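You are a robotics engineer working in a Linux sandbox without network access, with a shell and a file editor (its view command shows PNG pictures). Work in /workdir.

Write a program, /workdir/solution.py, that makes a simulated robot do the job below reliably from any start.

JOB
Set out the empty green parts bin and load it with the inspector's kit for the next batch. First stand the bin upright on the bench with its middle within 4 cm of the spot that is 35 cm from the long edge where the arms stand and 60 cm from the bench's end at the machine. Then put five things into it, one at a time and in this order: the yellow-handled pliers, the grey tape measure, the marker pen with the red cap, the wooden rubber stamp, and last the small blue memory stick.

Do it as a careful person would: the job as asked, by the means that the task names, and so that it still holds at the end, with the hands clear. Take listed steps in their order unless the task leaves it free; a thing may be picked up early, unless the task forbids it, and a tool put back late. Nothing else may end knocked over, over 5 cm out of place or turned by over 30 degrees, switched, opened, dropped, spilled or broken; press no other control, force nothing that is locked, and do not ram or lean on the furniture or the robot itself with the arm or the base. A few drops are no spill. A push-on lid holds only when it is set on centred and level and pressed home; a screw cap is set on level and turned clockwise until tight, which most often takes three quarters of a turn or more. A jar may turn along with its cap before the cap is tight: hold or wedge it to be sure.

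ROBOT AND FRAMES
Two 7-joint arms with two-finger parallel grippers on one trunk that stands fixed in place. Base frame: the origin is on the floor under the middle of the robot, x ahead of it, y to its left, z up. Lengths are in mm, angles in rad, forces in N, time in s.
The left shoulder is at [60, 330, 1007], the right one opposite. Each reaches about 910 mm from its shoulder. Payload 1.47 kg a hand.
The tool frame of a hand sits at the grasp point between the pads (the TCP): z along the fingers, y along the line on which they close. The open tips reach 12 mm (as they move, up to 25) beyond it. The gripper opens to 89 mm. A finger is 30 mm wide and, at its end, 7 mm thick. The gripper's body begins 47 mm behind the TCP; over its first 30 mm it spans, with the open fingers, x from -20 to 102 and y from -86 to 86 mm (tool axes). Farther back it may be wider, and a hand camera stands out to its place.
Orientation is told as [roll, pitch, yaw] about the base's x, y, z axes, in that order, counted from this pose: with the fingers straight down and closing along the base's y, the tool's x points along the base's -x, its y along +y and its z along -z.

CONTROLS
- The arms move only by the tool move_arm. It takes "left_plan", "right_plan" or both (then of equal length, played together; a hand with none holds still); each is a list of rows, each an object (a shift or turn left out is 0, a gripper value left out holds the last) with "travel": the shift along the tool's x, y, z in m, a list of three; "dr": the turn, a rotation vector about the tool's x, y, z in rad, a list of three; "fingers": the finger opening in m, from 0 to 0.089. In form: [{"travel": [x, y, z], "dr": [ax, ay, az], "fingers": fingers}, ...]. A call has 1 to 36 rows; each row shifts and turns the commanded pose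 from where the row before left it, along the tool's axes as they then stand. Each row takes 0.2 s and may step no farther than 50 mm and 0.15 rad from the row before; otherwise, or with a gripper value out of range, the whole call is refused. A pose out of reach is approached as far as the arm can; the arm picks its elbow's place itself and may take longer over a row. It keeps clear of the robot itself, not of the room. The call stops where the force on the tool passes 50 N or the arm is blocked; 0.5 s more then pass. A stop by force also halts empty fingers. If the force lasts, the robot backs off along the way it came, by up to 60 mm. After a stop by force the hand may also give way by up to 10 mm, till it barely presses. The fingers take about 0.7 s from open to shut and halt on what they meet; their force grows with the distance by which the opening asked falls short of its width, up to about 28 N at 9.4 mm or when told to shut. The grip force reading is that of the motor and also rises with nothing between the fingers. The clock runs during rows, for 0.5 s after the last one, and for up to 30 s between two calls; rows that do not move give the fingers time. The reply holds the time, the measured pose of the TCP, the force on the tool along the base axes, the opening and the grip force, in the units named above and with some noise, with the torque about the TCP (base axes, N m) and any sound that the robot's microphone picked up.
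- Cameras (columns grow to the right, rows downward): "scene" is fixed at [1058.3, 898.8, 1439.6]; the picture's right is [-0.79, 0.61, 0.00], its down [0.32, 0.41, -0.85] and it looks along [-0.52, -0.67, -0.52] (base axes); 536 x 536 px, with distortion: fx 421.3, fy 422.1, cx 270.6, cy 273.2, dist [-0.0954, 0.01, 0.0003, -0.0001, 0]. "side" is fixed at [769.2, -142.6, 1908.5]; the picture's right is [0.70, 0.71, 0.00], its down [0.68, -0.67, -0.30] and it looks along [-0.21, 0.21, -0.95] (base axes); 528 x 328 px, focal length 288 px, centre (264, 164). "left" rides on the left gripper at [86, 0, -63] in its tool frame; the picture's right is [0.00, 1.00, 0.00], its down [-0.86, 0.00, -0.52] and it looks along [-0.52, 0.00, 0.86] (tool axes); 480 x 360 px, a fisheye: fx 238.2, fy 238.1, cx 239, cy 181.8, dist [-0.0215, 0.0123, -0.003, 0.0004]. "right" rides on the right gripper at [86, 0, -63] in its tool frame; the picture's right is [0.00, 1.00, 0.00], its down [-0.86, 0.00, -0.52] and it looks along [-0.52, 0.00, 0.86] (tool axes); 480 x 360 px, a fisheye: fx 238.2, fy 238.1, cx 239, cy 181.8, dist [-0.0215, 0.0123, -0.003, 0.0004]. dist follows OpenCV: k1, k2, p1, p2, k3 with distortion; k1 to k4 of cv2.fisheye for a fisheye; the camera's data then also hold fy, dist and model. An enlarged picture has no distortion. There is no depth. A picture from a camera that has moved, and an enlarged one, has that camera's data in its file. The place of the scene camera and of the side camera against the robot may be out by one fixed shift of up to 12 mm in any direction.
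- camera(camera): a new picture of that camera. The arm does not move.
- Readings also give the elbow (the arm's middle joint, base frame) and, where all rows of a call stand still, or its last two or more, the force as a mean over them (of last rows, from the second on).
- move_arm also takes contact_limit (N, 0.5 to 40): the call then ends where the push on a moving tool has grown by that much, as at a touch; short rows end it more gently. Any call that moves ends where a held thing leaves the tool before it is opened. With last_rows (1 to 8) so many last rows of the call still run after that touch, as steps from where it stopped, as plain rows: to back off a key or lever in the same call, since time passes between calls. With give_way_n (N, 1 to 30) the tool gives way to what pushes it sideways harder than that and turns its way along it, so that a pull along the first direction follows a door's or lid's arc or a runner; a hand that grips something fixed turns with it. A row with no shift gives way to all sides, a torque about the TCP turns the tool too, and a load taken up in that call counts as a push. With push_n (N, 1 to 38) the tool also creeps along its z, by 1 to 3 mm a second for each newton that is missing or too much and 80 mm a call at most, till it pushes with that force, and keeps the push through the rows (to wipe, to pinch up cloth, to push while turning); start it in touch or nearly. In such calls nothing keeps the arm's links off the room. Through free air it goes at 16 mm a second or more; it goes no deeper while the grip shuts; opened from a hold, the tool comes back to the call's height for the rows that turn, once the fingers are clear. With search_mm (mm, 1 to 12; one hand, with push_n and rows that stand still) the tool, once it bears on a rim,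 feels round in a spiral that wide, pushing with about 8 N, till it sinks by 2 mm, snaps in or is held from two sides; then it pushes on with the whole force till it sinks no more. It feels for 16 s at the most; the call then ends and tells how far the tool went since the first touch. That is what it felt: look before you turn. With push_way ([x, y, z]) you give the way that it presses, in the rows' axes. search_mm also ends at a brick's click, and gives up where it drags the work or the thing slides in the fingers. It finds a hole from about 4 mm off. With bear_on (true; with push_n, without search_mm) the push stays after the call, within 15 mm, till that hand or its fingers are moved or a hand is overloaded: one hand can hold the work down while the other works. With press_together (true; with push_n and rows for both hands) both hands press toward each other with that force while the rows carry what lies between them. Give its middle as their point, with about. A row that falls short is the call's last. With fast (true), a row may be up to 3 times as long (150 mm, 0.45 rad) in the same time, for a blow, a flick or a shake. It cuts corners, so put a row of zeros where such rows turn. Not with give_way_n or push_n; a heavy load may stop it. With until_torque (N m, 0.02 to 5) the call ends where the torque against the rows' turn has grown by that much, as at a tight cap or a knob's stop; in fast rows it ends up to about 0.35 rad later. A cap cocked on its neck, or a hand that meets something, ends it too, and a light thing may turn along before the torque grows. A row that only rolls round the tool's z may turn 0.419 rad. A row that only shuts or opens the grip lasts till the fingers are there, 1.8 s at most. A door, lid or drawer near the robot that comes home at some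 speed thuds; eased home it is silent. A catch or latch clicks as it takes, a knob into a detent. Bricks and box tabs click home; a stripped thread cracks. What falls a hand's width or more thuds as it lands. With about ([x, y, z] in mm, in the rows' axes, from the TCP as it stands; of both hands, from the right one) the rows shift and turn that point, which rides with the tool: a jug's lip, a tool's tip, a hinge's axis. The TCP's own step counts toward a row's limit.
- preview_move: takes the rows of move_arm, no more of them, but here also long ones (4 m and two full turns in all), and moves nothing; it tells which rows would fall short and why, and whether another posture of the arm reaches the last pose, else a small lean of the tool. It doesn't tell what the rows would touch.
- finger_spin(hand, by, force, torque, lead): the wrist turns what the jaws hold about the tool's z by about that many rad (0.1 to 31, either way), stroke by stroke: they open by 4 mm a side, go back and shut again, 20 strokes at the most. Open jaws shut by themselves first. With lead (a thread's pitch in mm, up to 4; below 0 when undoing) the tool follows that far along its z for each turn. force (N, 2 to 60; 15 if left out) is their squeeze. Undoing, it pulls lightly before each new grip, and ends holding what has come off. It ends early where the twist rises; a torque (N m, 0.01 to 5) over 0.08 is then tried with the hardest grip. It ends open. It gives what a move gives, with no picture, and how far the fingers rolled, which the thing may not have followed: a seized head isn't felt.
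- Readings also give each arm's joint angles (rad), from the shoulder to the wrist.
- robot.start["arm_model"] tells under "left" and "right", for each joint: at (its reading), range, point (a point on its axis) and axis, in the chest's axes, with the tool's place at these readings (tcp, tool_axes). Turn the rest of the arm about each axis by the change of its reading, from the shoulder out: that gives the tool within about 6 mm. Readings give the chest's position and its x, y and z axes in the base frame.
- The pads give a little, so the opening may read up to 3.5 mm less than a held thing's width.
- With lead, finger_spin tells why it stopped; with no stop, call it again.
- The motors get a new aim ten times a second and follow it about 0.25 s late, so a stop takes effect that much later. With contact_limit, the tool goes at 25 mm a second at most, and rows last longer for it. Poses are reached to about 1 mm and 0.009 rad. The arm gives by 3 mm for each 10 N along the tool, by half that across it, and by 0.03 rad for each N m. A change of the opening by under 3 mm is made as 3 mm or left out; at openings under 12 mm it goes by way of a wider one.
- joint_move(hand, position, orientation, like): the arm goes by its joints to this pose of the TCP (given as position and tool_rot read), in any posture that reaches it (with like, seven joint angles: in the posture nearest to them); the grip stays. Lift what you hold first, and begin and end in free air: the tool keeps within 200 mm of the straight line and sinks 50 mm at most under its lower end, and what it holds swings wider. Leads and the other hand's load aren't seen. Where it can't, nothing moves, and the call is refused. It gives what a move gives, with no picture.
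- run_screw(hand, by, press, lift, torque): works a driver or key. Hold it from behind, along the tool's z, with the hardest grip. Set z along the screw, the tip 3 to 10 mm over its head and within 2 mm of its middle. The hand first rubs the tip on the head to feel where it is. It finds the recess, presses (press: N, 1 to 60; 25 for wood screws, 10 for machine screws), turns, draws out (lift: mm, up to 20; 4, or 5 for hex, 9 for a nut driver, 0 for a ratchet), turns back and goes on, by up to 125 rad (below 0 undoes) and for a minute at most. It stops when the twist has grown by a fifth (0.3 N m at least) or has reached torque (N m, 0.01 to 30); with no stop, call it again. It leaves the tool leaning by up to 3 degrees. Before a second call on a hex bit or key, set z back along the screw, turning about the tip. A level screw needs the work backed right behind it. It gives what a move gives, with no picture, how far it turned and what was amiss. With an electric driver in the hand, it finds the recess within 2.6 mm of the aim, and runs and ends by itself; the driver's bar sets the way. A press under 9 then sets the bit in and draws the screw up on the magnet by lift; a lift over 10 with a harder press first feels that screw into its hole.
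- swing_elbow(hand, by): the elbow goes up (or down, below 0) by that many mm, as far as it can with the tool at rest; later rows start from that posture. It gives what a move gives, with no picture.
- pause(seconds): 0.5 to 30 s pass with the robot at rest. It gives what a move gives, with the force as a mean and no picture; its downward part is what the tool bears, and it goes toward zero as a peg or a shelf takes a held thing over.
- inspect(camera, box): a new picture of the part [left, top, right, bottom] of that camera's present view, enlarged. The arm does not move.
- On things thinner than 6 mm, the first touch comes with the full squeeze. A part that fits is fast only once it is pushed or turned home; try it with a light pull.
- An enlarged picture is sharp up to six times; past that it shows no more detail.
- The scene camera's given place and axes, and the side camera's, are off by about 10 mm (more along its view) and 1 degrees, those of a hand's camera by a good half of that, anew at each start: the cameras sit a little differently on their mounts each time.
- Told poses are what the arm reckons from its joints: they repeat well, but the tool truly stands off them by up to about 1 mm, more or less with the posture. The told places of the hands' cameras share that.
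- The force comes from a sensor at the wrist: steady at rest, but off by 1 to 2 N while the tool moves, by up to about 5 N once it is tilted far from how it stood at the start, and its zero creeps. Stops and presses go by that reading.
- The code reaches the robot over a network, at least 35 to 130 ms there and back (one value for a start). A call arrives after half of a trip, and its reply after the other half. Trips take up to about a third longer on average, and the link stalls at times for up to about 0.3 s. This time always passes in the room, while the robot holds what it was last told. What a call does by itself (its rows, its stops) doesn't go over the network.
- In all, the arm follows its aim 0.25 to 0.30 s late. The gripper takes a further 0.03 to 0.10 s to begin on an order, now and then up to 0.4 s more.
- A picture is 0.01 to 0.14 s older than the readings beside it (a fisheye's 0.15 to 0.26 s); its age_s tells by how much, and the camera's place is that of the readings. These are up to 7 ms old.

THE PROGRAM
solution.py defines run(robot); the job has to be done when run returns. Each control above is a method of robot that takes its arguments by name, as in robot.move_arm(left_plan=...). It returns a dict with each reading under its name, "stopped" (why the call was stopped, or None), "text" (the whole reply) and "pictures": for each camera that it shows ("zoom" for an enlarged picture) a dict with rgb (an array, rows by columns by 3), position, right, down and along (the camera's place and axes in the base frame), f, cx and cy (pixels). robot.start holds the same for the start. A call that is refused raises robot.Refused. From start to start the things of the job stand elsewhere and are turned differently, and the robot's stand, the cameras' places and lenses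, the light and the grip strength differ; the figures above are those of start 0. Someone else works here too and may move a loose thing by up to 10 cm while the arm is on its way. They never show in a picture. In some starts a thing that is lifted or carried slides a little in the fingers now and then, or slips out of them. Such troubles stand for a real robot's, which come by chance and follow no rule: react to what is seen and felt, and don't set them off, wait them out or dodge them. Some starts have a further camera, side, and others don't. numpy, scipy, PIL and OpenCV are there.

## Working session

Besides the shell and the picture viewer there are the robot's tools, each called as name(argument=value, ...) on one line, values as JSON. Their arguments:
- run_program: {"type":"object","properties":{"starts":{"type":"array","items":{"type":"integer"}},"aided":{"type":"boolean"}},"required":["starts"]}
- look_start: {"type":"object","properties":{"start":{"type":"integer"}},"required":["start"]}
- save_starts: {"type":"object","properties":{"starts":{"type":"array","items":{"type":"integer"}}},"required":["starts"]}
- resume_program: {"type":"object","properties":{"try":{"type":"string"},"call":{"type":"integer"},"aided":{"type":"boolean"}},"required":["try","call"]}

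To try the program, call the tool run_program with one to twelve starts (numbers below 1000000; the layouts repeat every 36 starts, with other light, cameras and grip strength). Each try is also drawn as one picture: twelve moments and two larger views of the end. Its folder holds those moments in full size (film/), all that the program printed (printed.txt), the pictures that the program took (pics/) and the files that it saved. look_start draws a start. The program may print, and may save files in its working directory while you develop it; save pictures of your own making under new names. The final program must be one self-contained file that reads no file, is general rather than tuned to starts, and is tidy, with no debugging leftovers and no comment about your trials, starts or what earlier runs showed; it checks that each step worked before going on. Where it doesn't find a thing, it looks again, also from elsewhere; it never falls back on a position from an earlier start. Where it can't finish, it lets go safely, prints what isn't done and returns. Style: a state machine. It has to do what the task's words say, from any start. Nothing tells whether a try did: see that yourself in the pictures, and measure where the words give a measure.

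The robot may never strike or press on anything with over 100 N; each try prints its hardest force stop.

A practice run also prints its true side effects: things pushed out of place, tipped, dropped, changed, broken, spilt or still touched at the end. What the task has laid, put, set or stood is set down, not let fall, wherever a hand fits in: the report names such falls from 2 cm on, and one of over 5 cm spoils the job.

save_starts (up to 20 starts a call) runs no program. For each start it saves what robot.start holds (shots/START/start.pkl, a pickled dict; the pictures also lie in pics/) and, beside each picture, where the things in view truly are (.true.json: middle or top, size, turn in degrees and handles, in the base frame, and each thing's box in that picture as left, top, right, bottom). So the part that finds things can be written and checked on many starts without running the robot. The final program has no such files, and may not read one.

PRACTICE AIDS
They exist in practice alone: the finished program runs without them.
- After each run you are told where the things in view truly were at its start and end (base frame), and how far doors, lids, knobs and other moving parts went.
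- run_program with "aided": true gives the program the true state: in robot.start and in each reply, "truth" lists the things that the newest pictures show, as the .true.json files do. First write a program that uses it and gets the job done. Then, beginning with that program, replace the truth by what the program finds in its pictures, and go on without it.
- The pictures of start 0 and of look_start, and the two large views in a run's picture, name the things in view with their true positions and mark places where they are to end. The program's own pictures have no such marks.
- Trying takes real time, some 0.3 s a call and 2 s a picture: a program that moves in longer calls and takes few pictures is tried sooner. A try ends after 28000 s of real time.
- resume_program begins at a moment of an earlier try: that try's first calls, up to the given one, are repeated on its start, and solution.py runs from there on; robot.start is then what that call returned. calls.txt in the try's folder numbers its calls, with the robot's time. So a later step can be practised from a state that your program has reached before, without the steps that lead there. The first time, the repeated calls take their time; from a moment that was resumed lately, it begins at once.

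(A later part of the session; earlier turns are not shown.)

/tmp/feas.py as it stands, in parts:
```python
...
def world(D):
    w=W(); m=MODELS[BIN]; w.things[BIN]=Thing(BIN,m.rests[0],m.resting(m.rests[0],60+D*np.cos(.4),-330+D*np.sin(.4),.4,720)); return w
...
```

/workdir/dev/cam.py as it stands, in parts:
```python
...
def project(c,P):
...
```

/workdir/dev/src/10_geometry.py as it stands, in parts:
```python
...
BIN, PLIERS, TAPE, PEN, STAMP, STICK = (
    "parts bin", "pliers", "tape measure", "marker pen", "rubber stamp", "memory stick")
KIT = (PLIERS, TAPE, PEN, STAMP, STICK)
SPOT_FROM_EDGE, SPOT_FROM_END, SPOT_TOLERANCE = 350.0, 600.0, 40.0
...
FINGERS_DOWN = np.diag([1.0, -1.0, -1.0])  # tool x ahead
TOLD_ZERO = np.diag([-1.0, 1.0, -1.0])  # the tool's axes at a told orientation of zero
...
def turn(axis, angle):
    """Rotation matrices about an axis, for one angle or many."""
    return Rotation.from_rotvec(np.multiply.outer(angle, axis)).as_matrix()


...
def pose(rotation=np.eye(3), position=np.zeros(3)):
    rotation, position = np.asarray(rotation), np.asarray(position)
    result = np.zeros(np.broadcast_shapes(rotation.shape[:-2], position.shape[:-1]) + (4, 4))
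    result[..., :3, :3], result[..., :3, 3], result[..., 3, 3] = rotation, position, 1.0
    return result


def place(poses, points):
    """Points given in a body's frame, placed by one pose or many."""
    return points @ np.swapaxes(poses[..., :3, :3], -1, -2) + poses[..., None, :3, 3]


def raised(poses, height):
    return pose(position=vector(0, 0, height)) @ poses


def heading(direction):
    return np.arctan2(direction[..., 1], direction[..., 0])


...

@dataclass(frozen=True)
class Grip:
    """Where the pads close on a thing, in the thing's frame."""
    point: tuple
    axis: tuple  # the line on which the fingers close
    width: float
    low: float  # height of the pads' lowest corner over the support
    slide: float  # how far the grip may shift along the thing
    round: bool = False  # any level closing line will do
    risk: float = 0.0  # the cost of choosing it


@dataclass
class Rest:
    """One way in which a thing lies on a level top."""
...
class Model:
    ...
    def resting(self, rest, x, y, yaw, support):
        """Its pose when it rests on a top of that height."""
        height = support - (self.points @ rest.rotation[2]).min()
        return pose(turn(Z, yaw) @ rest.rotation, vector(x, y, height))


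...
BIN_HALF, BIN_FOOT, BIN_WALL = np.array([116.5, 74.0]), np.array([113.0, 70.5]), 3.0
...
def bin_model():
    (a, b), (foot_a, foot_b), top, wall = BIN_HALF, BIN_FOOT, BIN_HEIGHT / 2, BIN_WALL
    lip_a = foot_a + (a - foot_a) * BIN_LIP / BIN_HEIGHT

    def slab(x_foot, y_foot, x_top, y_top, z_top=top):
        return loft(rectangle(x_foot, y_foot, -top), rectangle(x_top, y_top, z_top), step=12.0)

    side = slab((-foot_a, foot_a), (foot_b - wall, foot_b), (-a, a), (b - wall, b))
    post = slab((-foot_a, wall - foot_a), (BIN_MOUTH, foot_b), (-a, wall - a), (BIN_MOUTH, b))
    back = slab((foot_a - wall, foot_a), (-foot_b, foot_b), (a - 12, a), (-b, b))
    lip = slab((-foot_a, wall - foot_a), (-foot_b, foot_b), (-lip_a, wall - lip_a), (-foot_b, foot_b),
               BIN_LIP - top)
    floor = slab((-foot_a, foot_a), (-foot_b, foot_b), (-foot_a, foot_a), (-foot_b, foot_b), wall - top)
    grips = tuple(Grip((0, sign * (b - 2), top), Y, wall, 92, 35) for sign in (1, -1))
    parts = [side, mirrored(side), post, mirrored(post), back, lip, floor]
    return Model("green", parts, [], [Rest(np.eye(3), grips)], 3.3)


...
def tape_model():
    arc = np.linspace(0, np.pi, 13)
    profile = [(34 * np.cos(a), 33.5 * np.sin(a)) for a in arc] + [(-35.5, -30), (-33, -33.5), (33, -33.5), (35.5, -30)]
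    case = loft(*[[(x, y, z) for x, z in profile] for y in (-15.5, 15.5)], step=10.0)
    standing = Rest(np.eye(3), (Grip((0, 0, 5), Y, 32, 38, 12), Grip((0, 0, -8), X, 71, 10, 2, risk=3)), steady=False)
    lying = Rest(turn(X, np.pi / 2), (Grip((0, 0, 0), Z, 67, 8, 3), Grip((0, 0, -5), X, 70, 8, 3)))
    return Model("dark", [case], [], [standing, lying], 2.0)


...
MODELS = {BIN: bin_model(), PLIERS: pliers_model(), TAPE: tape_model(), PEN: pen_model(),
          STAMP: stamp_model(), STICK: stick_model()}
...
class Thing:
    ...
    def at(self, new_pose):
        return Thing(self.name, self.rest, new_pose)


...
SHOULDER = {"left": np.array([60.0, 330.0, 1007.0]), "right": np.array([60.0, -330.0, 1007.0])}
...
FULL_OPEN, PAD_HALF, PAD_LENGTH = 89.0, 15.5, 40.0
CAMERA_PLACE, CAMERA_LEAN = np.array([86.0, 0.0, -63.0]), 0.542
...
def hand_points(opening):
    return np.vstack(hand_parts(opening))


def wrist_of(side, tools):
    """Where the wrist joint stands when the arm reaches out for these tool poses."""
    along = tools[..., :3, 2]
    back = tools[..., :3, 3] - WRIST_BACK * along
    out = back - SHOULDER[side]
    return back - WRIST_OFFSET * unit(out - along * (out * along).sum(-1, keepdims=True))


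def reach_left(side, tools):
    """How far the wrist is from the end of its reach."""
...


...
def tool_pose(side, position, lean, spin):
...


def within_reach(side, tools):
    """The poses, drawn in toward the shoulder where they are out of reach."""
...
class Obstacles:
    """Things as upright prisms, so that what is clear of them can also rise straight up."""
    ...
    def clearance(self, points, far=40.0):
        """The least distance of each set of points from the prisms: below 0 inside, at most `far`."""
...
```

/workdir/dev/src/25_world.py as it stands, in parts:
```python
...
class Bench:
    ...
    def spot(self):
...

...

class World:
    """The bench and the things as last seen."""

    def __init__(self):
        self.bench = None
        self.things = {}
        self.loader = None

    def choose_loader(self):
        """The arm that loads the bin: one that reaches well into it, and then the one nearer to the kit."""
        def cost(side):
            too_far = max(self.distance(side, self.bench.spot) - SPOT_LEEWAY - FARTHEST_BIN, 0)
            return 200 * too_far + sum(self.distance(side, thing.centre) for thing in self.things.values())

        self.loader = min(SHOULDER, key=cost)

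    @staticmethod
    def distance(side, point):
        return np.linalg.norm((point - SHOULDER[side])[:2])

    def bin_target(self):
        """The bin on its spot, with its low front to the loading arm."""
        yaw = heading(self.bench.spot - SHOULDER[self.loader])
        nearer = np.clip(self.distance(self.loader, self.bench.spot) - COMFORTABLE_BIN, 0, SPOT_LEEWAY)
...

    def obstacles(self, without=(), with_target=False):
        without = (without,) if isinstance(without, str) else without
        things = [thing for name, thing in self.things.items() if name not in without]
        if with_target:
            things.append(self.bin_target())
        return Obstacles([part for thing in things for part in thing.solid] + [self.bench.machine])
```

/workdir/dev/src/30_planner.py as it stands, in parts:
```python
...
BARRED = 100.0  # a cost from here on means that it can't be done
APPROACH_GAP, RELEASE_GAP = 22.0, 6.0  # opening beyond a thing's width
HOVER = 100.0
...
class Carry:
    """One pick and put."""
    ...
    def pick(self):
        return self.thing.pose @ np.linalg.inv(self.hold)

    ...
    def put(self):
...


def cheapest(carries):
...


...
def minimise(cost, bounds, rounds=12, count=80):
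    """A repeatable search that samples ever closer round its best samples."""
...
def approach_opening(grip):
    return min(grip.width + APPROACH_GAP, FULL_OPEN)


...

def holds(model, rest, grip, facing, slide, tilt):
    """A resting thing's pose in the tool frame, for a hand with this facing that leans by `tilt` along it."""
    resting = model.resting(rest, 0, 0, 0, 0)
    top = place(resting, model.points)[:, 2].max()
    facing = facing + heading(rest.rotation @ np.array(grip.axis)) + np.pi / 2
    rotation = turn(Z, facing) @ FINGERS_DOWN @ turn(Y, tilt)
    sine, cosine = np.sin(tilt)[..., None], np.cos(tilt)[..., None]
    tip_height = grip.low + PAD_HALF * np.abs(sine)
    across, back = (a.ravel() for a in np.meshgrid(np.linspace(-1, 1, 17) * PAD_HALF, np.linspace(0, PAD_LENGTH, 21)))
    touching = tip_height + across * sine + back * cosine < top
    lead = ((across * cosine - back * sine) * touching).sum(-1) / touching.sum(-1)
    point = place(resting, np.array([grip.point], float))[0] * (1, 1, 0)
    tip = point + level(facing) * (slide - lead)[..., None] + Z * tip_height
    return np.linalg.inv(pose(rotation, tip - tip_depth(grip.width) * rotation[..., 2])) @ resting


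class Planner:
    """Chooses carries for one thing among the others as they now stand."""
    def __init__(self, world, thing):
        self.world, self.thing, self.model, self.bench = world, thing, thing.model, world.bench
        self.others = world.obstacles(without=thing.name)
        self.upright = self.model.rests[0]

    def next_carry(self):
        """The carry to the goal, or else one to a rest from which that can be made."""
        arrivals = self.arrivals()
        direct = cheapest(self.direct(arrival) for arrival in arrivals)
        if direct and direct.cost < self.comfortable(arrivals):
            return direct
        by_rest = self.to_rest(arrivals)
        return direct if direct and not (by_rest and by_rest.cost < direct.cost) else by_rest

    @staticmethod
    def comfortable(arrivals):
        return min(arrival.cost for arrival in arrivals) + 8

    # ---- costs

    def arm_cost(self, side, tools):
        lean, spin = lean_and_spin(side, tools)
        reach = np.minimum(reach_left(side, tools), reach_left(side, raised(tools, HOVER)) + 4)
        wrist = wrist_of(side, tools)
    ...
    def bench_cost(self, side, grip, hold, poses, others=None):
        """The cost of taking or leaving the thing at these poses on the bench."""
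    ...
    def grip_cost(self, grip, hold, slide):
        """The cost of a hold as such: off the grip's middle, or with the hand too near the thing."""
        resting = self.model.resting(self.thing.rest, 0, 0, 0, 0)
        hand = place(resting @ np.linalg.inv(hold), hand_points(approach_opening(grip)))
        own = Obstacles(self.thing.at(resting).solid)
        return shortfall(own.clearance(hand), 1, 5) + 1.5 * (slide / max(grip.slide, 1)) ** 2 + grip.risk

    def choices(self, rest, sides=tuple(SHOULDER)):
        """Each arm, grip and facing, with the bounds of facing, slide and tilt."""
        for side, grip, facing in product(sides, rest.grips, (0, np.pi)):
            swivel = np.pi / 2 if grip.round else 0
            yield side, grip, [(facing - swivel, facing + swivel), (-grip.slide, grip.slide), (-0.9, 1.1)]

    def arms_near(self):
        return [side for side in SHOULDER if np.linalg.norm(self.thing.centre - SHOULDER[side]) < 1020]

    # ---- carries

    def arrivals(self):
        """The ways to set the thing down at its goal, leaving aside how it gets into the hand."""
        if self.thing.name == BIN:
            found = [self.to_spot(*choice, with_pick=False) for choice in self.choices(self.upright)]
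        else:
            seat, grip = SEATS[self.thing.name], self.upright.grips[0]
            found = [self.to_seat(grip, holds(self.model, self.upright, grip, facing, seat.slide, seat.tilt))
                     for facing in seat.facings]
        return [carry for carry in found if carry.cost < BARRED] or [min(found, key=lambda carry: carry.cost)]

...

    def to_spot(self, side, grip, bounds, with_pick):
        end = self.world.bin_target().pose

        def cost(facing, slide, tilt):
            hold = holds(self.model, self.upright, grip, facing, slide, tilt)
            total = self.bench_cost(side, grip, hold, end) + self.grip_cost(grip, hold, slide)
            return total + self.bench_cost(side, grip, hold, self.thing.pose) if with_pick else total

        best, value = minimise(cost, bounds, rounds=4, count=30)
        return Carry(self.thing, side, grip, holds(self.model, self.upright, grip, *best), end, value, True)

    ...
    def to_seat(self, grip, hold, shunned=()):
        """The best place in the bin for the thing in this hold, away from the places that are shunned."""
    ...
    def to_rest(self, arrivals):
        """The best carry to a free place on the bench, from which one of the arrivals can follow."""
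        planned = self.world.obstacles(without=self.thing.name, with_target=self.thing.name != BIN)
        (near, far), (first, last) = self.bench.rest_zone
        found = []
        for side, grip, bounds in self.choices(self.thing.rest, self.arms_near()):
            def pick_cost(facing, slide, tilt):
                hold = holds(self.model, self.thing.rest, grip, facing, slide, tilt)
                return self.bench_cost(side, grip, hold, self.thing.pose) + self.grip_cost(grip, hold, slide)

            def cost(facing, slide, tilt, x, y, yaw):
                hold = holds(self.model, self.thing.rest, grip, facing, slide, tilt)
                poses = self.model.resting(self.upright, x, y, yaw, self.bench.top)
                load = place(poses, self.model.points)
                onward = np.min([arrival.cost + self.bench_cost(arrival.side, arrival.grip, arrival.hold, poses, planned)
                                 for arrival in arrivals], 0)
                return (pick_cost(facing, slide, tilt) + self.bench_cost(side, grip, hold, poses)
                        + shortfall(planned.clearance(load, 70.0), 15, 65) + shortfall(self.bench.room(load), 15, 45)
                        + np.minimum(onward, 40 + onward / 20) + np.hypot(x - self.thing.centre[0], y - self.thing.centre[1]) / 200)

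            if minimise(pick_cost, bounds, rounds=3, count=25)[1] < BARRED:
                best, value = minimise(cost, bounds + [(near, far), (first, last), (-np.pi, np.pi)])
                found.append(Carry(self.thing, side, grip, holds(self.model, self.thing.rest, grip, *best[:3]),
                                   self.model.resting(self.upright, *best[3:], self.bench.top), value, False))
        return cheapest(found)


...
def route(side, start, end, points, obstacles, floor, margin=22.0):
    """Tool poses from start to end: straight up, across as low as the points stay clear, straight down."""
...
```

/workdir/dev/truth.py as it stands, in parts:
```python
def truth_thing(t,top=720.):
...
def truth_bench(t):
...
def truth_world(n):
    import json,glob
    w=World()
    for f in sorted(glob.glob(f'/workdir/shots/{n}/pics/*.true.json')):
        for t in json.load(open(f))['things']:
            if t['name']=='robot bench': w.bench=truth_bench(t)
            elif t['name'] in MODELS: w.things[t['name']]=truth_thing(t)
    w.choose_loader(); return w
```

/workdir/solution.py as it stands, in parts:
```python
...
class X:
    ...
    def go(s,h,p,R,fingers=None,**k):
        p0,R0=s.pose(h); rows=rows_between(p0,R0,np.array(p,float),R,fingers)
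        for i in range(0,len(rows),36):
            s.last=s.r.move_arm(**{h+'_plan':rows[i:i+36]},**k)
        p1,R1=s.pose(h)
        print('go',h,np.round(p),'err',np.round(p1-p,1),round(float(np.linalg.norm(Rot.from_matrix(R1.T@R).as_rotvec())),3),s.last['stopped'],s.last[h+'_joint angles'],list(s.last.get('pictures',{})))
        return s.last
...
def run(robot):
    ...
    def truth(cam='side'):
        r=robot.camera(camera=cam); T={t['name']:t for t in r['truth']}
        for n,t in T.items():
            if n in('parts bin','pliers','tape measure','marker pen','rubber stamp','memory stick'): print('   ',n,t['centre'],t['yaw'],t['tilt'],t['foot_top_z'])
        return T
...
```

View /tmp/m.png

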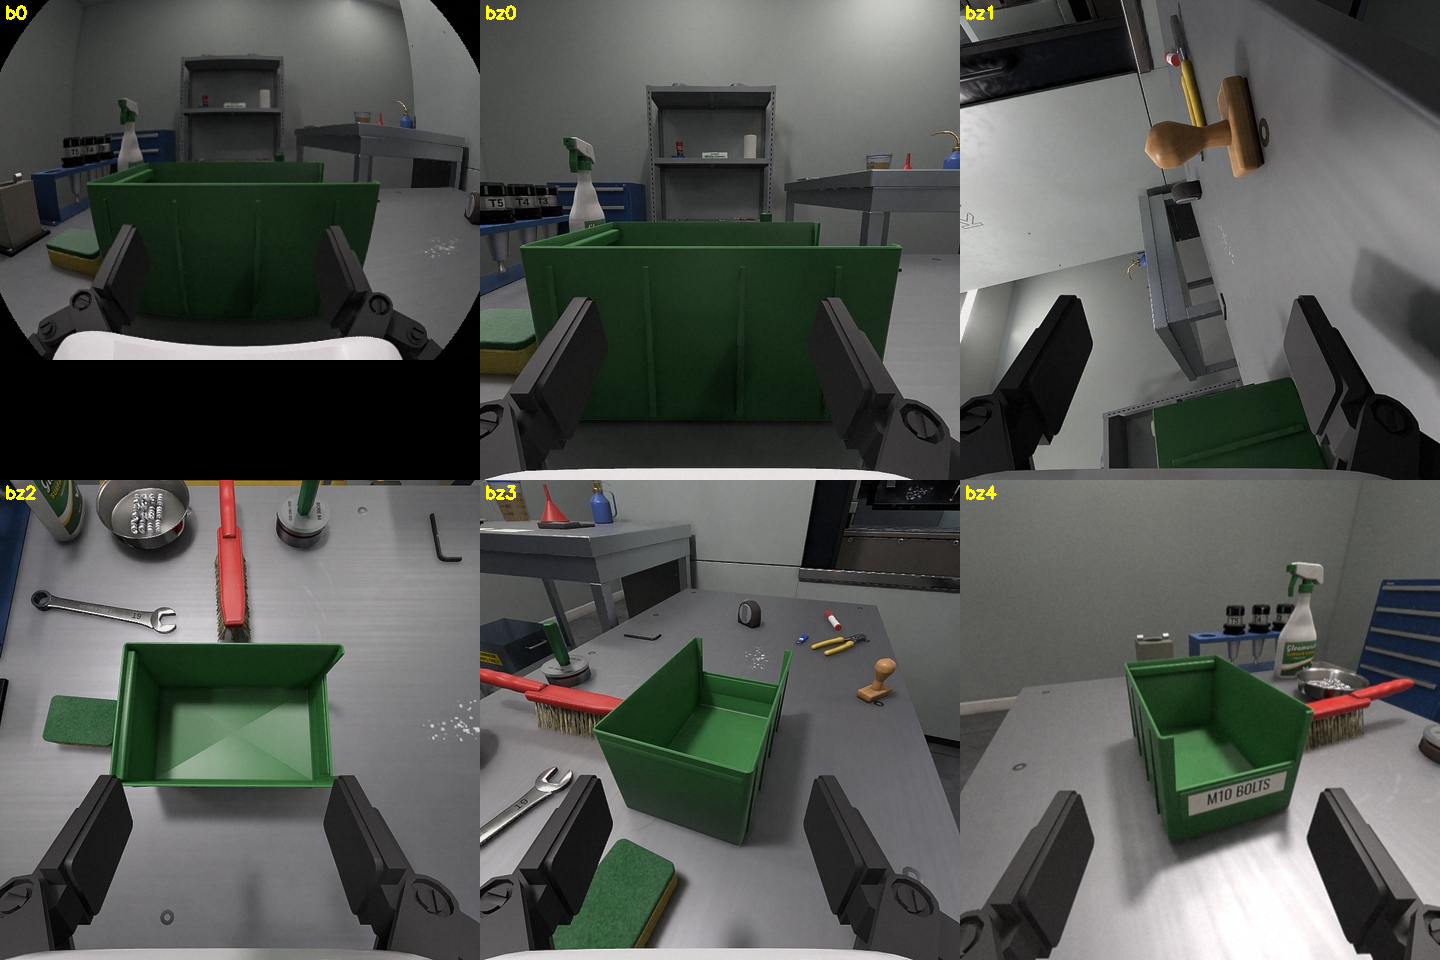

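```bash
cd /workdir; python - <<'E'
p='dev/src/10_geometry.py'; s=open(p).read()
s=s.replace("""    grips = tuple(Grip((0, sign * (b - 2), top), Y, wall, 92, 35) for sign in (1, -1))
""","""    grips = (Grip((0, b - 2, top), Y, wall, 92, 35), Grip((0, 2 - b, top), Y, wall, 92, 35),
             Grip((a - 6, 0, top), X, 12, 90, 12, risk=6))
""")
open(p,'w').write(s)
p='dev/src/25_world.py'; s=open(p).read()
s=s.replace("sum(self.distance(side, thing.centre) for thing in self.things.values())","max(self.distance(side, self.things[name].centre) for name in KIT)")
s=s.replace("""        self.loader = None

""","""        self.loader = None

    def in_bin(self, name):
        return name != BIN and self.over_bin(self.things[name].centre)

    def over_bin(self, point):
        return (np.abs(place(np.linalg.inv(self.things[BIN].pose), point[None])[0, :2]) < BIN_FOOT).all()

    def update(self, thing):
        \"\"\"Note where a thing is; what lies in the bin goes along with it.\"\"\"
        if thing.name == BIN and BIN in self.things:
            shift = thing.pose @ np.linalg.inv(self.things[BIN].pose)
            self.things.update({name: self.things[name].at(shift @ self.things[name].pose)
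                                for name in self.things if self.in_bin(name)})
        self.things[thing.name] = thing

""",1)
open(p,'w').write(s)
E
cat > dev/src/40_arms.py <<'E'
# ---------------------------------------------------------------- moving

FREE_STEP, LOADED_STEP, CREEP_STEP, TURN_STEP, MOST_ROWS = 45.0, 30.0, 2.0, 0.13, 36
TOUCH = 3.0  # N
PARKED = {"left": np.array([380.0, 430.0, 1140.0]), "right": np.array([380.0, -380.0, 1140.0])}


def between(start, end, step):
    """Poses from after the start up to the end, none more than a row from the one before."""
    swing = Rotation.from_matrix(start[:3, :3].T @ end[:3, :3]).as_rotvec()
    shift = end[:3, 3] - start[:3, 3]
    count = int(max(np.linalg.norm(shift) / step, np.linalg.norm(swing) / TURN_STEP) - 1e-6) + 1
    share = np.arange(1, count + 1)[:, None] / count
    return list(pose(start[:3, :3] @ Rotation.from_rotvec(share * swing).as_matrix(), start[:3, 3] + share * shift))


def row(start, end):
    change = np.linalg.inv(start) @ end
    return {"travel": (change[:3, 3] / 1000).tolist(), "dr": Rotation.from_matrix(change[:3, :3]).as_rotvec().tolist()}


def apart(a, b):
    """The distance and the angle between two poses."""
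    return np.linalg.norm(a[:3, 3] - b[:3, 3]), Rotation.from_matrix(a[:3, :3].T @ b[:3, :3]).magnitude()


class Arm:
    def __init__(self, robot, side):
        self.robot, self.side = robot, side
        self.read(robot.start)

    def read(self, reply):
        rotation = Rotation.from_euler("xyz", reply[f"{self.side}_tool_rot"]).as_matrix() @ TOLD_ZERO
        self.tool = pose(rotation, reply[f"{self.side}_position"])
        self.width = reply[f"{self.side}_gripper_width"]
        return reply["stopped"]

    @property
    def points(self):
        return hand_points(float(np.clip(round(self.width), 0, FULL_OPEN)))

    def play(self, rows, **limits):
        return self.read(self.robot.move_arm(**{f"{self.side}_plan": rows}, **limits))

    def move(self, path, step=FREE_STEP, **limits):
        """Go through the poses. Returns why the arm stopped on the way, or None."""
        while path:
            corners = [self.tool] + path
            path = [fine for a, b in zip(corners, path) for fine in between(a, b, step)]
            part, path = path[:MOST_ROWS], path[MOST_ROWS:]
            stopped = self.play([row(a, b) for a, b in zip([self.tool] + part, part)], **limits)
            if stopped:
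                return stopped
        return None

    def arrive(self, path, step=FREE_STEP):
        """Go through the poses and true up the last. Tells whether the tool got there."""
        if self.move(path, step):
            return False
        if (np.array(apart(self.tool, path[-1])) > (1.2, 0.012)).any():
            self.move(path[-1:], step)
        return (np.array(apart(self.tool, path[-1])) < (8, 0.05)).all()

    def lower(self, end, beyond, touch):
        """Go straight down to a pose, and `beyond` it, but stop at a touch. Returns why it stopped, or None."""
        near = raised(end, min(12, max(self.tool[2, 3] - end[2, 3], 0)))
        return self.move([near], contact_limit=touch) or self.move([raised(end, -beyond)], CREEP_STEP, contact_limit=touch)

    def rise(self, height, step=LOADED_STEP, **limits):
        path = [raised(self.tool, part) for part in (min(height, 5), min(height, 15), height)]
        return self.move(list(within_reach(self.side, np.stack(path))), step, **limits)

    def open_to(self, opening):
        return self.play([{"fingers": min(opening, FULL_OPEN) / 1000}])

    def settle(self):
        self.read(self.robot.pause(seconds=0.5))
E
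cat > dev/src/60_job.py <<'E'
# ---------------------------------------------------------------- the state machine

MOST_CARRIES = 12  # tries for each thing
WIDTH_LEEWAY = (-5.0, 6.0)


class State(Enum):
    SURVEY = auto()
    PLAN = auto()
    APPROACH = auto()
    GRASP = auto()
    CARRY = auto()
    SET_DOWN = auto()
    CHECK = auto()
    FINISH = auto()
    DONE = auto()


class CannotFinish(Exception):
    pass


class Job:
    def __init__(self, robot):
        self.robot, self.world = robot, World()
        self.arms = {side: Arm(robot, side) for side in SHOULDER}
        self.eyes = Eyes(robot, self.world, self.arms, self.go)
        self.carry = None
        self.holding = False
        self.shunned = []  # places in the bin where the thing in hand met something
        self.tries = dict.fromkeys(MODELS, 0)

    @property
    def arm(self):
        return self.arms[self.carry.side]

    def run(self):
        steps = {State.SURVEY: self.survey, State.PLAN: self.plan, State.APPROACH: self.approach,
                 State.GRASP: self.grasp, State.CARRY: self.transport, State.SET_DOWN: self.set_down,
                 State.CHECK: self.check, State.FINISH: self.finish}
        state = State.SURVEY
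        while state is not State.DONE:
            state = steps[state]()

    # ---- what is left to do

    def bin_placed(self):
        bin_, target = self.world.things[BIN], self.world.bin_target()
        off_spot = np.linalg.norm((bin_.centre - self.world.bench.spot)[:2])
        distance, angle = apart(bin_.pose, target.pose)
        return off_spot < SPOT_TOLERANCE - 6 and distance < 10 and angle < 0.15

    def undone(self):
        return [BIN] * (not self.bin_placed()) + [name for name in KIT if not self.world.in_bin(name)]

    # ---- moves

    def go(self, side, end):
        """Take a hand, with what it holds, over the things to a pose; the other arm makes room first."""
        other = self.arms["left" if side == "right" else "right"]
        self.park(other)
        return self.travel(self.arms[side], end)

    def travel(self, arm, end):
        points, without, step = arm.points, (), FREE_STEP
        if self.holding and arm is self.arm:
            name = self.carry.thing.name
            without = (name,) + tuple(other for other in KIT if name == BIN and self.world.in_bin(other))
            points, step = np.vstack([points, place(self.carry.hold, MODELS[name].points)]), LOADED_STEP
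        path = route(arm.side, arm.tool, end, points, self.world.obstacles(without), self.world.bench.top)
        if path[-1][2, 3] < end[2, 3] + 1 or place(end, points)[:, 2].min() > self.world.bench.top + 60:
            path.append(within_reach(arm.side, end))
        return arm.arrive(path, step)

    def park(self, arm):
        if np.linalg.norm(arm.tool[:3, 3] - PARKED[arm.side]) > 30:
            self.travel(arm, tool_pose(arm.side, PARKED[arm.side], np.zeros(3), 0.0))

    def still_held(self):
        low, high = WIDTH_LEEWAY
        width = self.carry.grip.width
        return max(width + low, 1.0) < self.arm.width < width + high

    def let_go(self):
        self.arm.open_to(self.arm.width + RELEASE_GAP + 2)
        self.holding = False
        self.withdraw()

    def withdraw(self):
        """Rise from a thing with a light hand."""
        if self.arm.rise(HOVER, contact_limit=2 * TOUCH):
            self.arm.open_to(self.arm.width + RELEASE_GAP)
            self.arm.rise(HOVER, contact_limit=6 * TOUCH)

    # ---- states

    def survey(self):
        self.eyes.survey()
        self.world.choose_loader()
        return State.PLAN

    def plan(self):
        undone = self.undone()
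        if not undone:
            return State.FINISH
        name = undone[0]
        self.tries[name] += 1
        if self.tries[name] > MOST_CARRIES:
            raise CannotFinish(f"too many tries with the {name}")
        self.carry = choose_carry(self.world, name)
        if self.carry is None:
            raise CannotFinish(f"no clear way to carry the {name}")
        self.shunned = []
        return State.APPROACH

    def approach(self):
        carry, name = self.carry, self.carry.thing.name
        self.park(self.arms["left" if carry.side == "right" else "right"])
        if not self.go(carry.side, raised(carry.pick, HOVER)):
            return State.CHECK
        self.arm.open_to(FULL_OPEN)
        seen = self.eyes.look(carry.side, name)
        if seen is None:
            return State.CHECK
        distance, angle = apart(seen.pose, carry.thing.pose)
        if seen.rest is not carry.thing.rest or distance > 10 or angle > 0.12:
            return State.PLAN
        self.carry = replace(carry, thing=seen)
        return State.GRASP

    def grasp(self):
        arm, carry = self.arm, self.carry
        arm.open_to(approach_opening(carry.grip))
        arm.arrive([within_reach(arm.side, raised(carry.pick, HOVER))])
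        feel = 3.0 if carry.grip.low < 4 else 0.0  # flat things are taken just over the felt top
        stopped = arm.lower(carry.pick, feel, TOUCH)
        if arm.tool[2, 3] > carry.pick[2, 3] + 4:
            self.withdraw()
            return State.CHECK
        if stopped:
            arm.move([raised(arm.tool, carry.grip.low if feel else 1.0)])
        elif not feel:
            arm.arrive([carry.pick])
        arm.open_to(0)
        if not self.still_held():
            arm.open_to(approach_opening(carry.grip))
            self.withdraw()
            return State.CHECK
        hold = carry.hold.copy()
        hold[:3, 3] += (carry.pick[2, 3] - arm.tool[2, 3]) * arm.tool[2, :3] * (not feel)
        self.carry, self.holding = replace(carry, hold=hold), True
        return State.CARRY

    def transport(self):
        carry = self.carry
        stopped = self.arm.rise(20)
        arrived = not stopped and self.travel(self.arm, carry.put)
        if not self.still_held():
            return self.lost()
        if not arrived:
            raise CannotFinish(f"the arm was stopped with the {carry.thing.name} in hand")
        return State.SET_DOWN

    def lost(self):
        print(f"The {self.carry.thing.name} slipped out of the fingers.")
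        self.holding = False
        self.withdraw()
        return State.CHECK

    def set_down(self):
        arm, carry = self.arm, self.carry
        into_bin = carry.final and carry.thing.name != BIN
        arm.lower(carry.put, 24 if into_bin else 10, carry.thing.model.weight + 2)
        if not self.still_held():
            return self.lost()
        early = arm.tool[2, 3] - carry.put[2, 3]
        if into_bin and early > 20 and len(self.shunned) < 3:
            self.shunned.append(carry.end)
            self.carry = Planner(self.world, carry.thing).to_seat(carry.grip, carry.hold, self.shunned)
            return State.CARRY
        self.world.update(settled(carry.thing, arm.tool @ carry.hold, self.world.bench.top + BIN_WALL * into_bin))
        self.let_go()
        return State.CHECK

    def check(self):
        """See where the thing last handled is now, and the bin too once it is being loaded."""
        name = self.carry.thing.name
        self.arm.open_to(FULL_OPEN)
        if not (self.eyes.look(self.carry.side, name) or self.eyes.search(name)):
            raise CannotFinish(f"the {name} can't be found")
        if name != BIN and self.world.in_bin(name):
            self.eyes.look(self.carry.side, BIN)
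        return State.PLAN

    def finish(self):
        for arm in self.arms.values():
            self.park(arm)
        return State.DONE


def settled(thing, let_go_at, support):
    """A thing as it will rest after it is let go in this pose."""
    model = thing.model
    return Thing(thing.name, model.rests[0], model.resting(model.rests[0], *let_go_at[:2, 3], heading(let_go_at[:3, 0]), support))


def run(robot):
    job = Job(robot)
    try:
        job.run()
    except CannotFinish as trouble:
        print(f"Not finished: {trouble}.")
E
cat >> dev/src/30_planner.py <<'E'


def carry_aside(world, name):
    """A carry that rests a thing out of the way, where it can be loaded from once the bin is on its spot."""
    later = world.with_bin_placed()
    return Planner(world, world.things[name]).to_rest(Planner(later, later.things[name]).arrivals())


def choose_carry(world, name):
    """The next carry toward getting a thing to its goal; what is in the way is moved first."""
    loose = [other for other in KIT if other != name and not world.in_bin(other)]
    if name == BIN:
        later = world.with_bin_placed()
        footprint = Obstacles(later.things[BIN].parts)
        for other in loose:
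            gap = footprint.clearance(world.things[other].points, 200.0)
            if gap < 25 or (gap < 120 and not Planner(later, later.things[other]).can_pick()):
                carry = carry_aside(world, other)
                if carry:
                    return carry
    carry = Planner(world, world.things[name]).next_carry()
    if carry:
        return carry
    neighbours = sorted(loose, key=lambda other: np.linalg.norm(world.things[other].centre - world.things[name].centre))
    return next(filter(None, (carry_aside(world, other) for other in neighbours[:2])), None)
E
python - <<'E'
p='/workdir/dev/src/30_planner.py'; s=open(p).read()
old=s[s.index("        for side, grip, bounds in self.choices(self.thing.rest, self.arms_near()):"):s.index("            def cost(facing, slide, tilt, x, y, yaw):")]
s=s.replace(old,"        for side, grip, bounds in self.picks():\n")
s=s.replace("return (pick_cost(facing, slide, tilt) + self.bench_cost(side, grip, hold, poses)","return (self.pick_cost(side, grip, hold, slide) + self.bench_cost(side, grip, hold, poses)")
old=s[s.index("            if minimise(pick_cost, bounds, rounds=3"):s.index("        return cheapest(found)")]
s=s.replace(old,'''            best, value = minimise(cost, bounds + [(near, far), (first, last), (-np.pi, np.pi)])
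            found.append(Carry(self.thing, side, grip, holds(self.model, self.thing.rest, grip, *best[:3]),
                               self.model.resting(self.upright, *best[3:], self.bench.top), value, False))
''')
old=s[s.index("    def arms_near(self):"):s.index("    # ---- carries")]
s=s.replace(old,'''    def pick_cost(self, side, grip, hold, slide):
        return self.bench_cost(side, grip, hold, self.thing.pose) + self.grip_cost(grip, hold, slide)

    def picks(self):
        """The choices with which the thing can be taken from where it is."""
        for side, grip, bounds in self.choices(self.thing.rest):
            def cost(facing, slide, tilt):
                return self.pick_cost(side, grip, holds(self.model, self.thing.rest, grip, facing, slide, tilt), slide)

            if minimise(cost, bounds, rounds=3, count=25)[1] < BARRED:
                yield side, grip, bounds

    def can_pick(self):
        return any(self.picks())

''')
s=s.replace('''    def choices(self, rest, sides=tuple(SHOULDER)):''','''    @staticmethod
    def choices(rest):''').replace("product(sides, rest.grips, (0, np.pi))","product(SHOULDER, rest.grips, (0, np.pi))")
s=s.replace("self.to_spot(*choice, with_pick=False)","self.to_spot(*choice)").replace("def to_spot(self, side, grip, bounds, with_pick):","def to_spot(self, side, grip, bounds):")
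s=s.replace('''            total = self.bench_cost(side, grip, hold, end) + self.grip_cost(grip, hold, slide)
            return total + self.bench_cost(side, grip, hold, self.thing.pose) if with_pick else total
''','''            return self.bench_cost(side, grip, hold, end) + self.grip_cost(grip, hold, slide)
''')
s=s.replace("        self.others = world.obstacles(without=thing.name)\n","        self.others = world.obstacles(without=world.riding_with(thing.name))\n")
s=s.replace("planned = self.world.obstacles(without=self.thing.name, with_target=self.thing.name != BIN)","planned = self.world.obstacles(self.world.riding_with(self.thing.name), with_target=self.thing.name != BIN)")
open(p,'w').write(s)
p='/workdir/dev/src/25_world.py'; s=open(p).read()
s=s.replace('''        without = (without,) if isinstance(without, str) else without
''','')
s=s.replace('''    def obstacles(self''','''    def with_bin_placed(self):
        """A copy in which the bin stands on its spot and the other things where they are."""
        later = replace(self, things=dict(self.things))
        later.update(self.bin_target())
        return later

    def riding_with(self, name):
        """A thing and what is carried along with it."""
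        return [name] + [other for other in KIT if name == BIN and self.in_bin(other)]

    def obstacles(self''')
s=s.replace('''class World:
    """The bench and the things as last seen."""

    def __init__(self):
        self.bench = None
        self.things = {}
        self.loader = None
''','''@dataclass
class World:
    """The bench and the things as last seen."""
    bench: Bench = None
    things: dict = field(default_factory=dict)
    loader: str = None  # the arm that loads the bin
    loaded: set = field(default_factory=set)
''')
s=s.replace('''        return name != BIN and self.over_bin(self.things[name].centre)
''','''        return name in self.loaded
''')
s=s.replace('''                                for name in self.things if self.in_bin(name)})
        self.things[thing.name] = thing
''','''                                for name in self.loaded})
        elif thing.name != BIN and BIN in self.things:
            self.loaded = self.loaded | {thing.name} if self.over_bin(thing.centre) else self.loaded - {thing.name}
        self.things[thing.name] = thing
''')
open(p,'w').write(s)
p='/workdir/dev/src/60_job.py'; s=open(p).read()
s=s.replace("""            without = (name,) + tuple(other for other in KIT if name == BIN and self.world.in_bin(other))
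""","""            without = self.world.riding_with(name)
""")
open(p,'w').write(s)
E
cat > dev/simplan.py <<'E'
import sys,time
for f in('src/10_geometry','src/25_world','src/30_planner','truth'): exec(open(f'/workdir/dev/{f}.py').read())
def desc(c):
    if c is None: return 'NONE'
    return f"{c.thing.name.split()[-1][:4]}{'>' if c.final else '~'}{c.side[0]}{c.grip.width:.0f}c{c.cost:.0f}"+('' if c.final else f"@{c.end[0,3]:.0f},{c.end[1,3]:.0f}")
def settle(c):
    t=c.thing; m=t.model; yaw=heading(c.end[:3,0]); 
    low=place(c.end,m.points)[:,2].min()
    return Thing(t.name,m.rests[0],m.resting(m.rests[0],*c.end[:2,3],yaw,low))
def sim(w,tag):
    t0=time.time(); out=[f'{tag} {w.loader[0]}']
    for k in (BIN,)+KIT:
        for i in range(7):
            c=choose_carry(w,k); out.append(desc(c))
            if c is None:
                out.append('('+k+')'); w.update(w.bin_target()) if k==BIN else w.loaded.add(k)
                break
            w.update(settle(c))
            if c.final: break
        else: out.append('LOOP')
    print(*out,f'{time.time()-t0:.0f}s',flush=True)
if __name__=='__main__':
  for n in map(int,sys.argv[1:]): sim(truth_world(n),n)
E
export OMP_NUM_THREADS=1; (timeout 550 python dev/simplan.py $(seq 0 2 35) > /tmp/p0.txt 2>&1 &  timeout 550 python dev/simplan.py $(seq 1 2 35) > /tmp/p1.txt 2>&1; wait); cat /tmp/p0.txt /tmp/p1.txt | sort -n
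```

```text
0 r bin>l3c0 plie>r25c2 meas>r32c2 pen>r17c3 stam>r32c1 stic>r18c5 2s
1 r bin~l3c2@802,81 bin>r3c1 plie>r25c2 meas~r71c10@658,-236 meas>r32c2 pen>r17c3 stam>r32c1 stic>r18c7 6s
2 r plie~l25c2@594,18 stic~r18c3@672,-136 bin~l3c0@787,330 bin>l3c0 plie>r25c2 meas>r32c1 pen>r17c3 stam>r32c1 stic>r18c5 9s
3 r bin>l3c1 plie~l25c4@620,161 plie>r25c2 meas>r32c2 pen>r17c3 stam>r32c1 stic>r18c5 3s
4 r bin>r3c1 plie>r25c2 meas>r32c1 pen>r17c3 stam>r32c1 stic>r18c4 2s
5 r bin>l3c1 plie>r25c2 meas>r32c1 pen>r17c3 stam>r32c1 stic>r18c4 2s
6 r plie~l25c2@583,-97 bin>l3c0 plie>r25c2 meas>r32c1 pen>r17c3 stam>r32c1 stic>r18c5 4s
7 r bin>l3c0 plie>r25c2 meas>r32c1 pen>r17c3 stam>r32c1 stic>r18c5 2s
8 r stam~l32c1@595,99 stic~r18c3@702,-149 bin~l3c0@749,264 bin>l3c0 plie>r25c2 meas~r71c4@818,-229 meas>r32c1 pen>r17c3 stam>r32c1 stic>r18c4 10s
9 r bin~l3c1@764,262 bin>l3c0 plie>r25c2 meas>r32c1 pen>r17c3 stam>r32c1 stic>r18c5 4s
10 r stic~r18c2@722,-188 bin>l3c0 plie>r25c2 meas>r32c1 pen>r17c3 stam>r32c1 stic>r18c5 5s
11 r bin>l3c0 plie>r25c2 meas>r32c1 pen>r17c3 stam>r32c1 stic>r18c5 2s
12 r bin>l3c1 plie>r25c2 meas>r32c3 pen>r17c3 stam>r32c1 stic>r18c4 2s
13 r bin~l3c1@782,205 bin>l3c1 plie>r25c3 meas>r32c1 pen>r17c3 stam>r32c1 stic>r18c4 5s
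14 r stic~r18c3@775,-178 bin>l3c0 plie~l25c2@568,-35 plie>r25c2 stic~r18c2@773,-176 stic~r18c2@778,-177 stic~r18c2@780,-176 stic~r18c3@778,-163 stic~r18c2@778,-161 stic~r18c2@774,-163 stic~r18c2@773,-166 LOOP pen>r17c3 stam>r32c1 stic>r18c4 26s
15 r plie~r25c2@598,-100 bin>l3c1 plie>r25c2 meas~r71c5@820,-205 meas>r32c1 pen>r17c3 stam>r32c1 stic>r18c5 5s
16 r bin~l3c0@763,241 bin>l3c0 plie>r25c2 meas>r32c1 pen>r17c3 stam>r32c1 stic>r18c5 4s
17 r plie~l25c2@591,-35 bin>l3c1 plie>r25c2 meas~r71c4@801,-217 meas>r32c1 pen>r17c3 stam>r32c1 stic>r18c6 5s
18 r bin~l3c1@799,250 bin>l3c1 plie>r25c2 meas>r32c1 pen>r17c3 stam>r32c1 stic>r18c4 3s
19 l bin~l3c1@805,223 bin>l3c1 plie~r25c2@623,-56 plie>l25c2 meas~r32c3@673,-88 meas>l32c2 pen~r17c3@626,-275 pen>l17c3 stam>l32c1 stic~r18c4@724,-149 stic>l18c4 11s
20 r bin~l3c0@772,259 bin>l3c0 plie>r25c2 meas~r71c4@820,-282 meas>r32c1 pen>r17c3 stam>r32c1 stic>r18c5 5s
21 r bin~l3c1@795,179 bin>l3c0 plie>r25c5 meas~r71c5@820,-288 meas>r32c1 pen>r17c3 stam>r32c1 stic~r18c5@744,-201 stic>r18c5 9s
22 r bin>l3c0 plie>r25c2 meas>r32c1 pen>r17c3 stam~l32c1@612,111 stam>r32c1 stic>r18c5 4s
23 r bin~l3c1@789,100 bin>r3c1 plie>r25c2 meas~r32c5@798,-263 meas>r32c1 pen>r17c3 stam>r32c1 stic>r18c4 5s
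24 r stic~r18c3@687,-209 bin~l3c1@820,219 bin>l3c0 plie>r25c2 meas>r32c1 pen>r17c3 stam>r32c1 stic>r18c5 6s
25 r plie~l25c3@628,-135 bin>l3c0 plie>r25c2 meas~r71c5@820,-238 meas>r32c1 pen>r17c3 stam>r32c1 stic~r18c8@820,-140 stic>r18c5 6s
26 r bin~l3c0@798,216 bin>l3c0 plie~l25c2@590,-107 plie>r25c2 meas~r71c5@816,-237 meas>r32c1 pen>r17c3 stam>r32c1 stic>r18c5 7s
27 r meas~r32c2@788,-148 stic~r18c2@655,-78 bin>l3c0 plie>r25c2 meas>r32c1 pen>r17c3 stam>r32c1 stic>r18c4 9s
28 r stic~r18c3@668,-136 bin~l3c1@749,311 bin>l3c0 plie~l25c4@582,3 plie>r25c2 meas~r71c5@819,-183 meas>r32c1 pen>r17c3 stam>r32c1 stic>r18c5 9s
29 r plie~r25c2@639,-109 bin~l3c2@789,164 bin>l3c0 plie>r25c2 meas>r32c1 pen>r17c3 stam>r32c1 stic~r18c7@774,-196 stic>r18c5 8s
30 r bin~l3c1@764,141 bin>l3c0 plie~l25c2@569,-142 plie>r25c2 meas>r32c1 pen>r17c3 stam>r32c1 stic>r18c5 8s
31 r bin>l3c1 plie>r25c5 meas>r32c1 pen>r17c3 stam>r32c1 stic>r18c4 2s
32 r bin~l3c1@804,300 bin>l3c0 plie~l25c2@580,-86 plie>r25c2 meas~r71c5@820,-230 meas>r32c1 pen>r17c3 stam>r32c1 stic>r18c5 6s
33 r bin~l3c2@789,96 bin>r3c1 plie>r25c2 meas>r32c1 pen>r17c3 stam>r32c1 stic>r18c4 4s
34 r meas~r71c4@789,-164 bin~l12c7@744,214 bin>l3c0 plie>r25c2 meas>r32c1 pen>r17c3 stam>r32c1 stic>r18c4 3s
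35 r stic~r18c2@636,-39 bin>l3c0 plie>r25c2 meas>r32c1 pen>r17c3 stam>r32c1 stic>r18c5 5s
```

```bash
cd /workdir; cat > /tmp/d14.py <<'E'
__name__='x'
exec(open('/workdir/dev/simplan.py').read())
w=truth_world(14); w.update(w.bin_target()); del w.things[PLIERS]; del w.things[STICK]
t=w.things[TAPE]; P=Planner(w,t)
for g in t.rest.grips:
  for f in (0,np.pi):
    for tilt in (.7,.9,1.1,1.3):
      for sl in (-g.slide,):
        h=holds(t.model,t.rest,g,np.array(f),np.array(sl),np.array(tilt)); T=t.pose@np.linalg.inv(h); pts=hand_points(approach_opening(g)); H=place(T,pts)
        if reach_left('right',T)>-60: print(g.width,round(f),tilt,'reach %.0f %.0f'%(reach_left('right',T),reach_left('right',raised(T,100))),'body %.0f'%(H[pts[:,2]<-35,2].min()-720),'oth %.0f'%P.others.clearance(H),'wristz %.0f'%(wrist_of('right',T)[2]-720),'grip %.0f'%P.grip_cost(g,h,sl))
E
python /tmp/d14.py
```

```text
32 3 0.7 reach -23 -21 body 89 oth 40 wristz 229 grip 2
32 3 0.9 reach -8 -1 body 72 oth 40 wristz 195 grip 2
32 3 1.1 reach 0 13 body 50 oth 40 wristz 163 grip 2
32 3 1.3 reach 1 18 body 27 oth 40 wristz 132 grip 2
71 3 0.9 reach -51 -41 body 40 oth -0 wristz 175 grip 4
71 3 1.1 reach -47 -33 body 19 oth -3 wristz 143 grip 4
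71 3 1.3 reach -50 -30 body -3 oth -3 wristz 107 grip 4
```

```bash
cd /workdir; python - <<'E'
p='dev/src/10_geometry.py'; s=open(p).read()
s=s.replace("""    risk: float = 0.0  # the cost of choosing it
""","""    risk: float = 0.0  # the cost of choosing it
    twist: float = 0.0  # the closing fingers turn the thing by this much
""")
s=s.replace("""    standing = Rest(np.eye(3), (Grip((0, 0, 5), Y, 32, 38, 12), Grip((0, 0, -8), X, 71, 10, 2, risk=3)), steady=False)
""","""    by_faces = Grip((0, 0, 5), Y, 32, 38, 12)
    askew = [replace(by_faces, low=28, risk=7, twist=twist) for twist in (0.45, -0.45)]
    standing = Rest(np.eye(3), (by_faces, *askew, Grip((0, 0, -8), X, 71, 10, 2, risk=3)), steady=False)
""")
open(p,'w').write(s)
p='dev/src/30_planner.py'; s=open(p).read()
s=s.replace("return self.thing.pose @ np.linalg.inv(self.hold)","return gripped(self.thing.pose, self.grip) @ np.linalg.inv(self.hold)")
s=s.replace("min(grip.width + APPROACH_GAP, FULL_OPEN)","min(grip.width + APPROACH_GAP + 50 * abs(grip.twist), FULL_OPEN)")
s=s.replace('''def holds(model''','''def gripped(resting, grip):
    """A thing's pose once the fingers have closed on it."""
    return pose(turn(Z, grip.twist) @ resting[:3, :3], resting[:3, 3])


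def holds(model''')
s=s.replace("hand = place(resting @ np.linalg.inv(hold), hand_points(approach_opening(grip)))","hand = place(gripped(resting, grip) @ np.linalg.inv(hold), hand_points(approach_opening(grip)))")
s=s.replace("return self.bench_cost(side, grip, hold, self.thing.pose) + self.grip_cost(grip, hold, slide)","return self.bench_cost(side, grip, hold, gripped(self.thing.pose, grip)) + self.grip_cost(grip, hold, slide)")
open(p,'w').write(s)
E
cat > dev/aided_eyes.py <<'E'
def gaze(side, target, distance, spin, tilt):
    """A tool pose from which the hand's camera looks at the target."""
    rotation = turn(Z, heading(target - SHOULDER[side]) + spin) @ FINGERS_DOWN @ turn(Y, tilt)
    axis = rotation @ turn(Y, -CAMERA_LEAN) @ Z
    return within_reach(side, pose(rotation, target - distance * axis - rotation @ CAMERA_PLACE))

LOOKOUT = {"left": np.array([720.0, 210.0, 740.0]), "right": np.array([640.0, -240.0, 740.0])}
GAZES = ((-1.9, 0.1), (1.9, 0.1), (0.0, 1.0), (0.0, 0.54))
import pickle
class Eyes:
    def __init__(s, robot, world, arms, go):
        s.robot, s.world, s.arms, s.go = robot, world, arms, go; s.log=[]; s.truth={}
        for c,p in robot.start['pictures'].items(): s.note('start',c,p,robot.start,None)
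    def note(s,tag,side,pic,r,name):
        for t in r.get('truth',[]): s.truth[t['name']]=t
        a=s.arms.get(side)
        rec=dict(tag=tag,side=side,pic=pic,truth=dict(s.truth),fresh=[t['name'] for t in r.get('truth',[])],name=name,tool=a.tool if a else None,width=a.width if a else None,
                 believed={k:(MODELS[k].rests.index(t.rest) if False else [i for i,q in enumerate(MODELS[k].rests) if q is t.rest][0],t.pose) for k,t in s.world.things.items()},loaded=set(s.world.loaded))
        with open('log.pkl','ab') as f: pickle.dump(rec,f)
    def shot(s,side,tag,name=None,box=None):
        r=s.robot.camera(camera=side) if box is None else s.robot.inspect(camera=side,box=box)
        pic=list(r['pictures'].values())[0]; s.note(tag,side,pic,r,name); return pic,r
    def thing(s,name):
        t=s.truth[name]; th=truth_thing(t)
        if t['tilt']>12: print('   truth',t)
        th.pose[2,3]+=max(0,t['foot_top_z'][0]-720)*(t['foot_top_z'][0]>721.5)
        return th
    def survey(s):
        s.world.bench=Bench(720.,np.array([470.,-620,720]),0.)
        for side in ('right','left'):
            for spin,tilt in GAZES:
                ok=s.go(side,gaze(side,LOOKOUT[side],430,spin,tilt)); s.arms[side].settle(); s.shot(side,'survey')
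        s.world.bench=truth_bench(s.truth['robot bench'])
        for k in MODELS: s.world.update(s.thing(k))
    def look(s,side,name):
        s.arms[side].settle(); pic,r=s.shot(side,'look',name)
        if name not in [t['name'] for t in r['truth']]: print('   not in view',name); return None
        th=s.thing(name)
        uv=project(pic,th.points); c=(uv.min(0)+uv.max(0))/2; h=max((uv.max(0)-uv.min(0)).max()/2*1.3+10,40)
        box=[int(max(c[0]-h,0)),int(max(c[1]-h,0)),int(min(c[0]+h,480)),int(min(c[1]+h,360))]
        s.shot(side,'zoom',name,box)
        d=apart(th.pose,s.world.things[name].pose); print('   look',name,'moved %.1f %.2f'%d,np.round(th.centre),'tilt',s.truth[name]['tilt'])
        s.world.update(th); return th
    def search(s,name):
        s.shot('scene','search',name); th=s.thing(name); s.world.update(th); return th
E
cat > dev/trace.py <<'E'
def _trace():
    import functools,time
    for n in ('survey','plan','approach','grasp','transport','set_down','check','finish'):
        f=getattr(Job,n)
        def g(self,f=f,n=n):
            t0=time.process_time(); r=f(self); c=self.carry; x=''
            if c is not None:
                a=self.arm
                if n=='plan' and r is State.APPROACH: x=f"{c.thing.name} {c.side} w{c.grip.width} final={c.final} cost {c.cost:.1f} from {np.round(c.thing.centre)} to {np.round(c.end[:3,3])}"
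                if n=='grasp': x=f"width {a.width} off {np.round(a.tool[:3,3]-c.pick[:3,3],1)}"
                if n=='transport': x=f"width {a.width} off {np.round(a.tool[:3,3]-c.put[:3,3],1)}"
            if x or n not in('approach','check'): print(f"[{_CLK[0]:.0f}s #{_CLK[1]}] {n}->{r.name} {x} cpu{time.process_time()-t0:.1f}")
            return r
        setattr(Job,n,g)
    rd=Arm.read
    def read(self,reply):
        s=rd(self,reply); _CLK[0]=reply['clock']; self.last=reply
        if s: print('   stop',self.side,np.round(self.tool[:3,3],1),s[:70],reply[self.side+'_ft_force'])
        if 'ound' in reply['text']: print('   SOUND',[l for l in reply['text'].splitlines() if 'ound' in l])
        return s
    Arm.read=read
    lg=Job.let_go
    def let_go(self):
        print('   let go at',np.round(self.arm.tool[:3,3]-self.carry.put[:3,3],1),'w',self.arm.width); lg(self)
    Job.let_go=let_go
    ar=Arm.arrive
    def arrive(self,path,*a):
        ok=ar(self,path,*a)
        if not ok: print('   NOT ARRIVED',np.round(path[-1][:3,3]),np.round(apart(self.tool,path[-1]),2),self.last[self.side+'_joint angles'],self.last['text'][:200])
        return ok
    Arm.arrive=arrive
_CLK=[0,0]; _trace()
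class _Count:
    def __init__(s,r): s._r=r
    def __getattr__(s,k):
        v=getattr(s._r,k)
        if callable(v) and k!='Refused':
            def f(*a,**kw): _CLK[1]+=1; return v(*a,**kw)
            return f
        return v
_run=run
def run(robot): _run(_Count(robot))
E
cat > dev/build.sh <<'E'
#!/bin/bash
cd /workdir/dev
case $1 in
aided) cat src/10_geometry.py src/25_world.py src/30_planner.py src/40_arms.py truth.py cam.py aided_eyes.py src/60_job.py trace.py > ../solution.py;;
esac
python -m py_compile ../solution.py && wc -l ../solution.py
E
chmod +x dev/build.sh; dev/build.sh aided; OMP_NUM_THREADS=1 python dev/simplan.py 14 1 23
```

```text
1207 ../solution.py
14 r stic~r18c3@775,-178 bin>l3c0 plie~l25c2@568,-35 plie>r25c2 meas~r32c11@720,-332 meas>r32c1 pen>r17c3 stam>r32c1 stic>r18c4 7s
1 r bin~l3c2@802,81 bin>r3c1 plie>r25c2 meas~r71c10@658,-236 meas>r32c2 pen>r17c3 stam>r32c1 stic>r18c7 6s
23 r bin~l3c1@789,100 bin>r3c1 plie>r25c2 meas~r32c5@798,-263 meas>r32c1 pen>r17c3 stam>r32c1 stic>r18c4 5s
```

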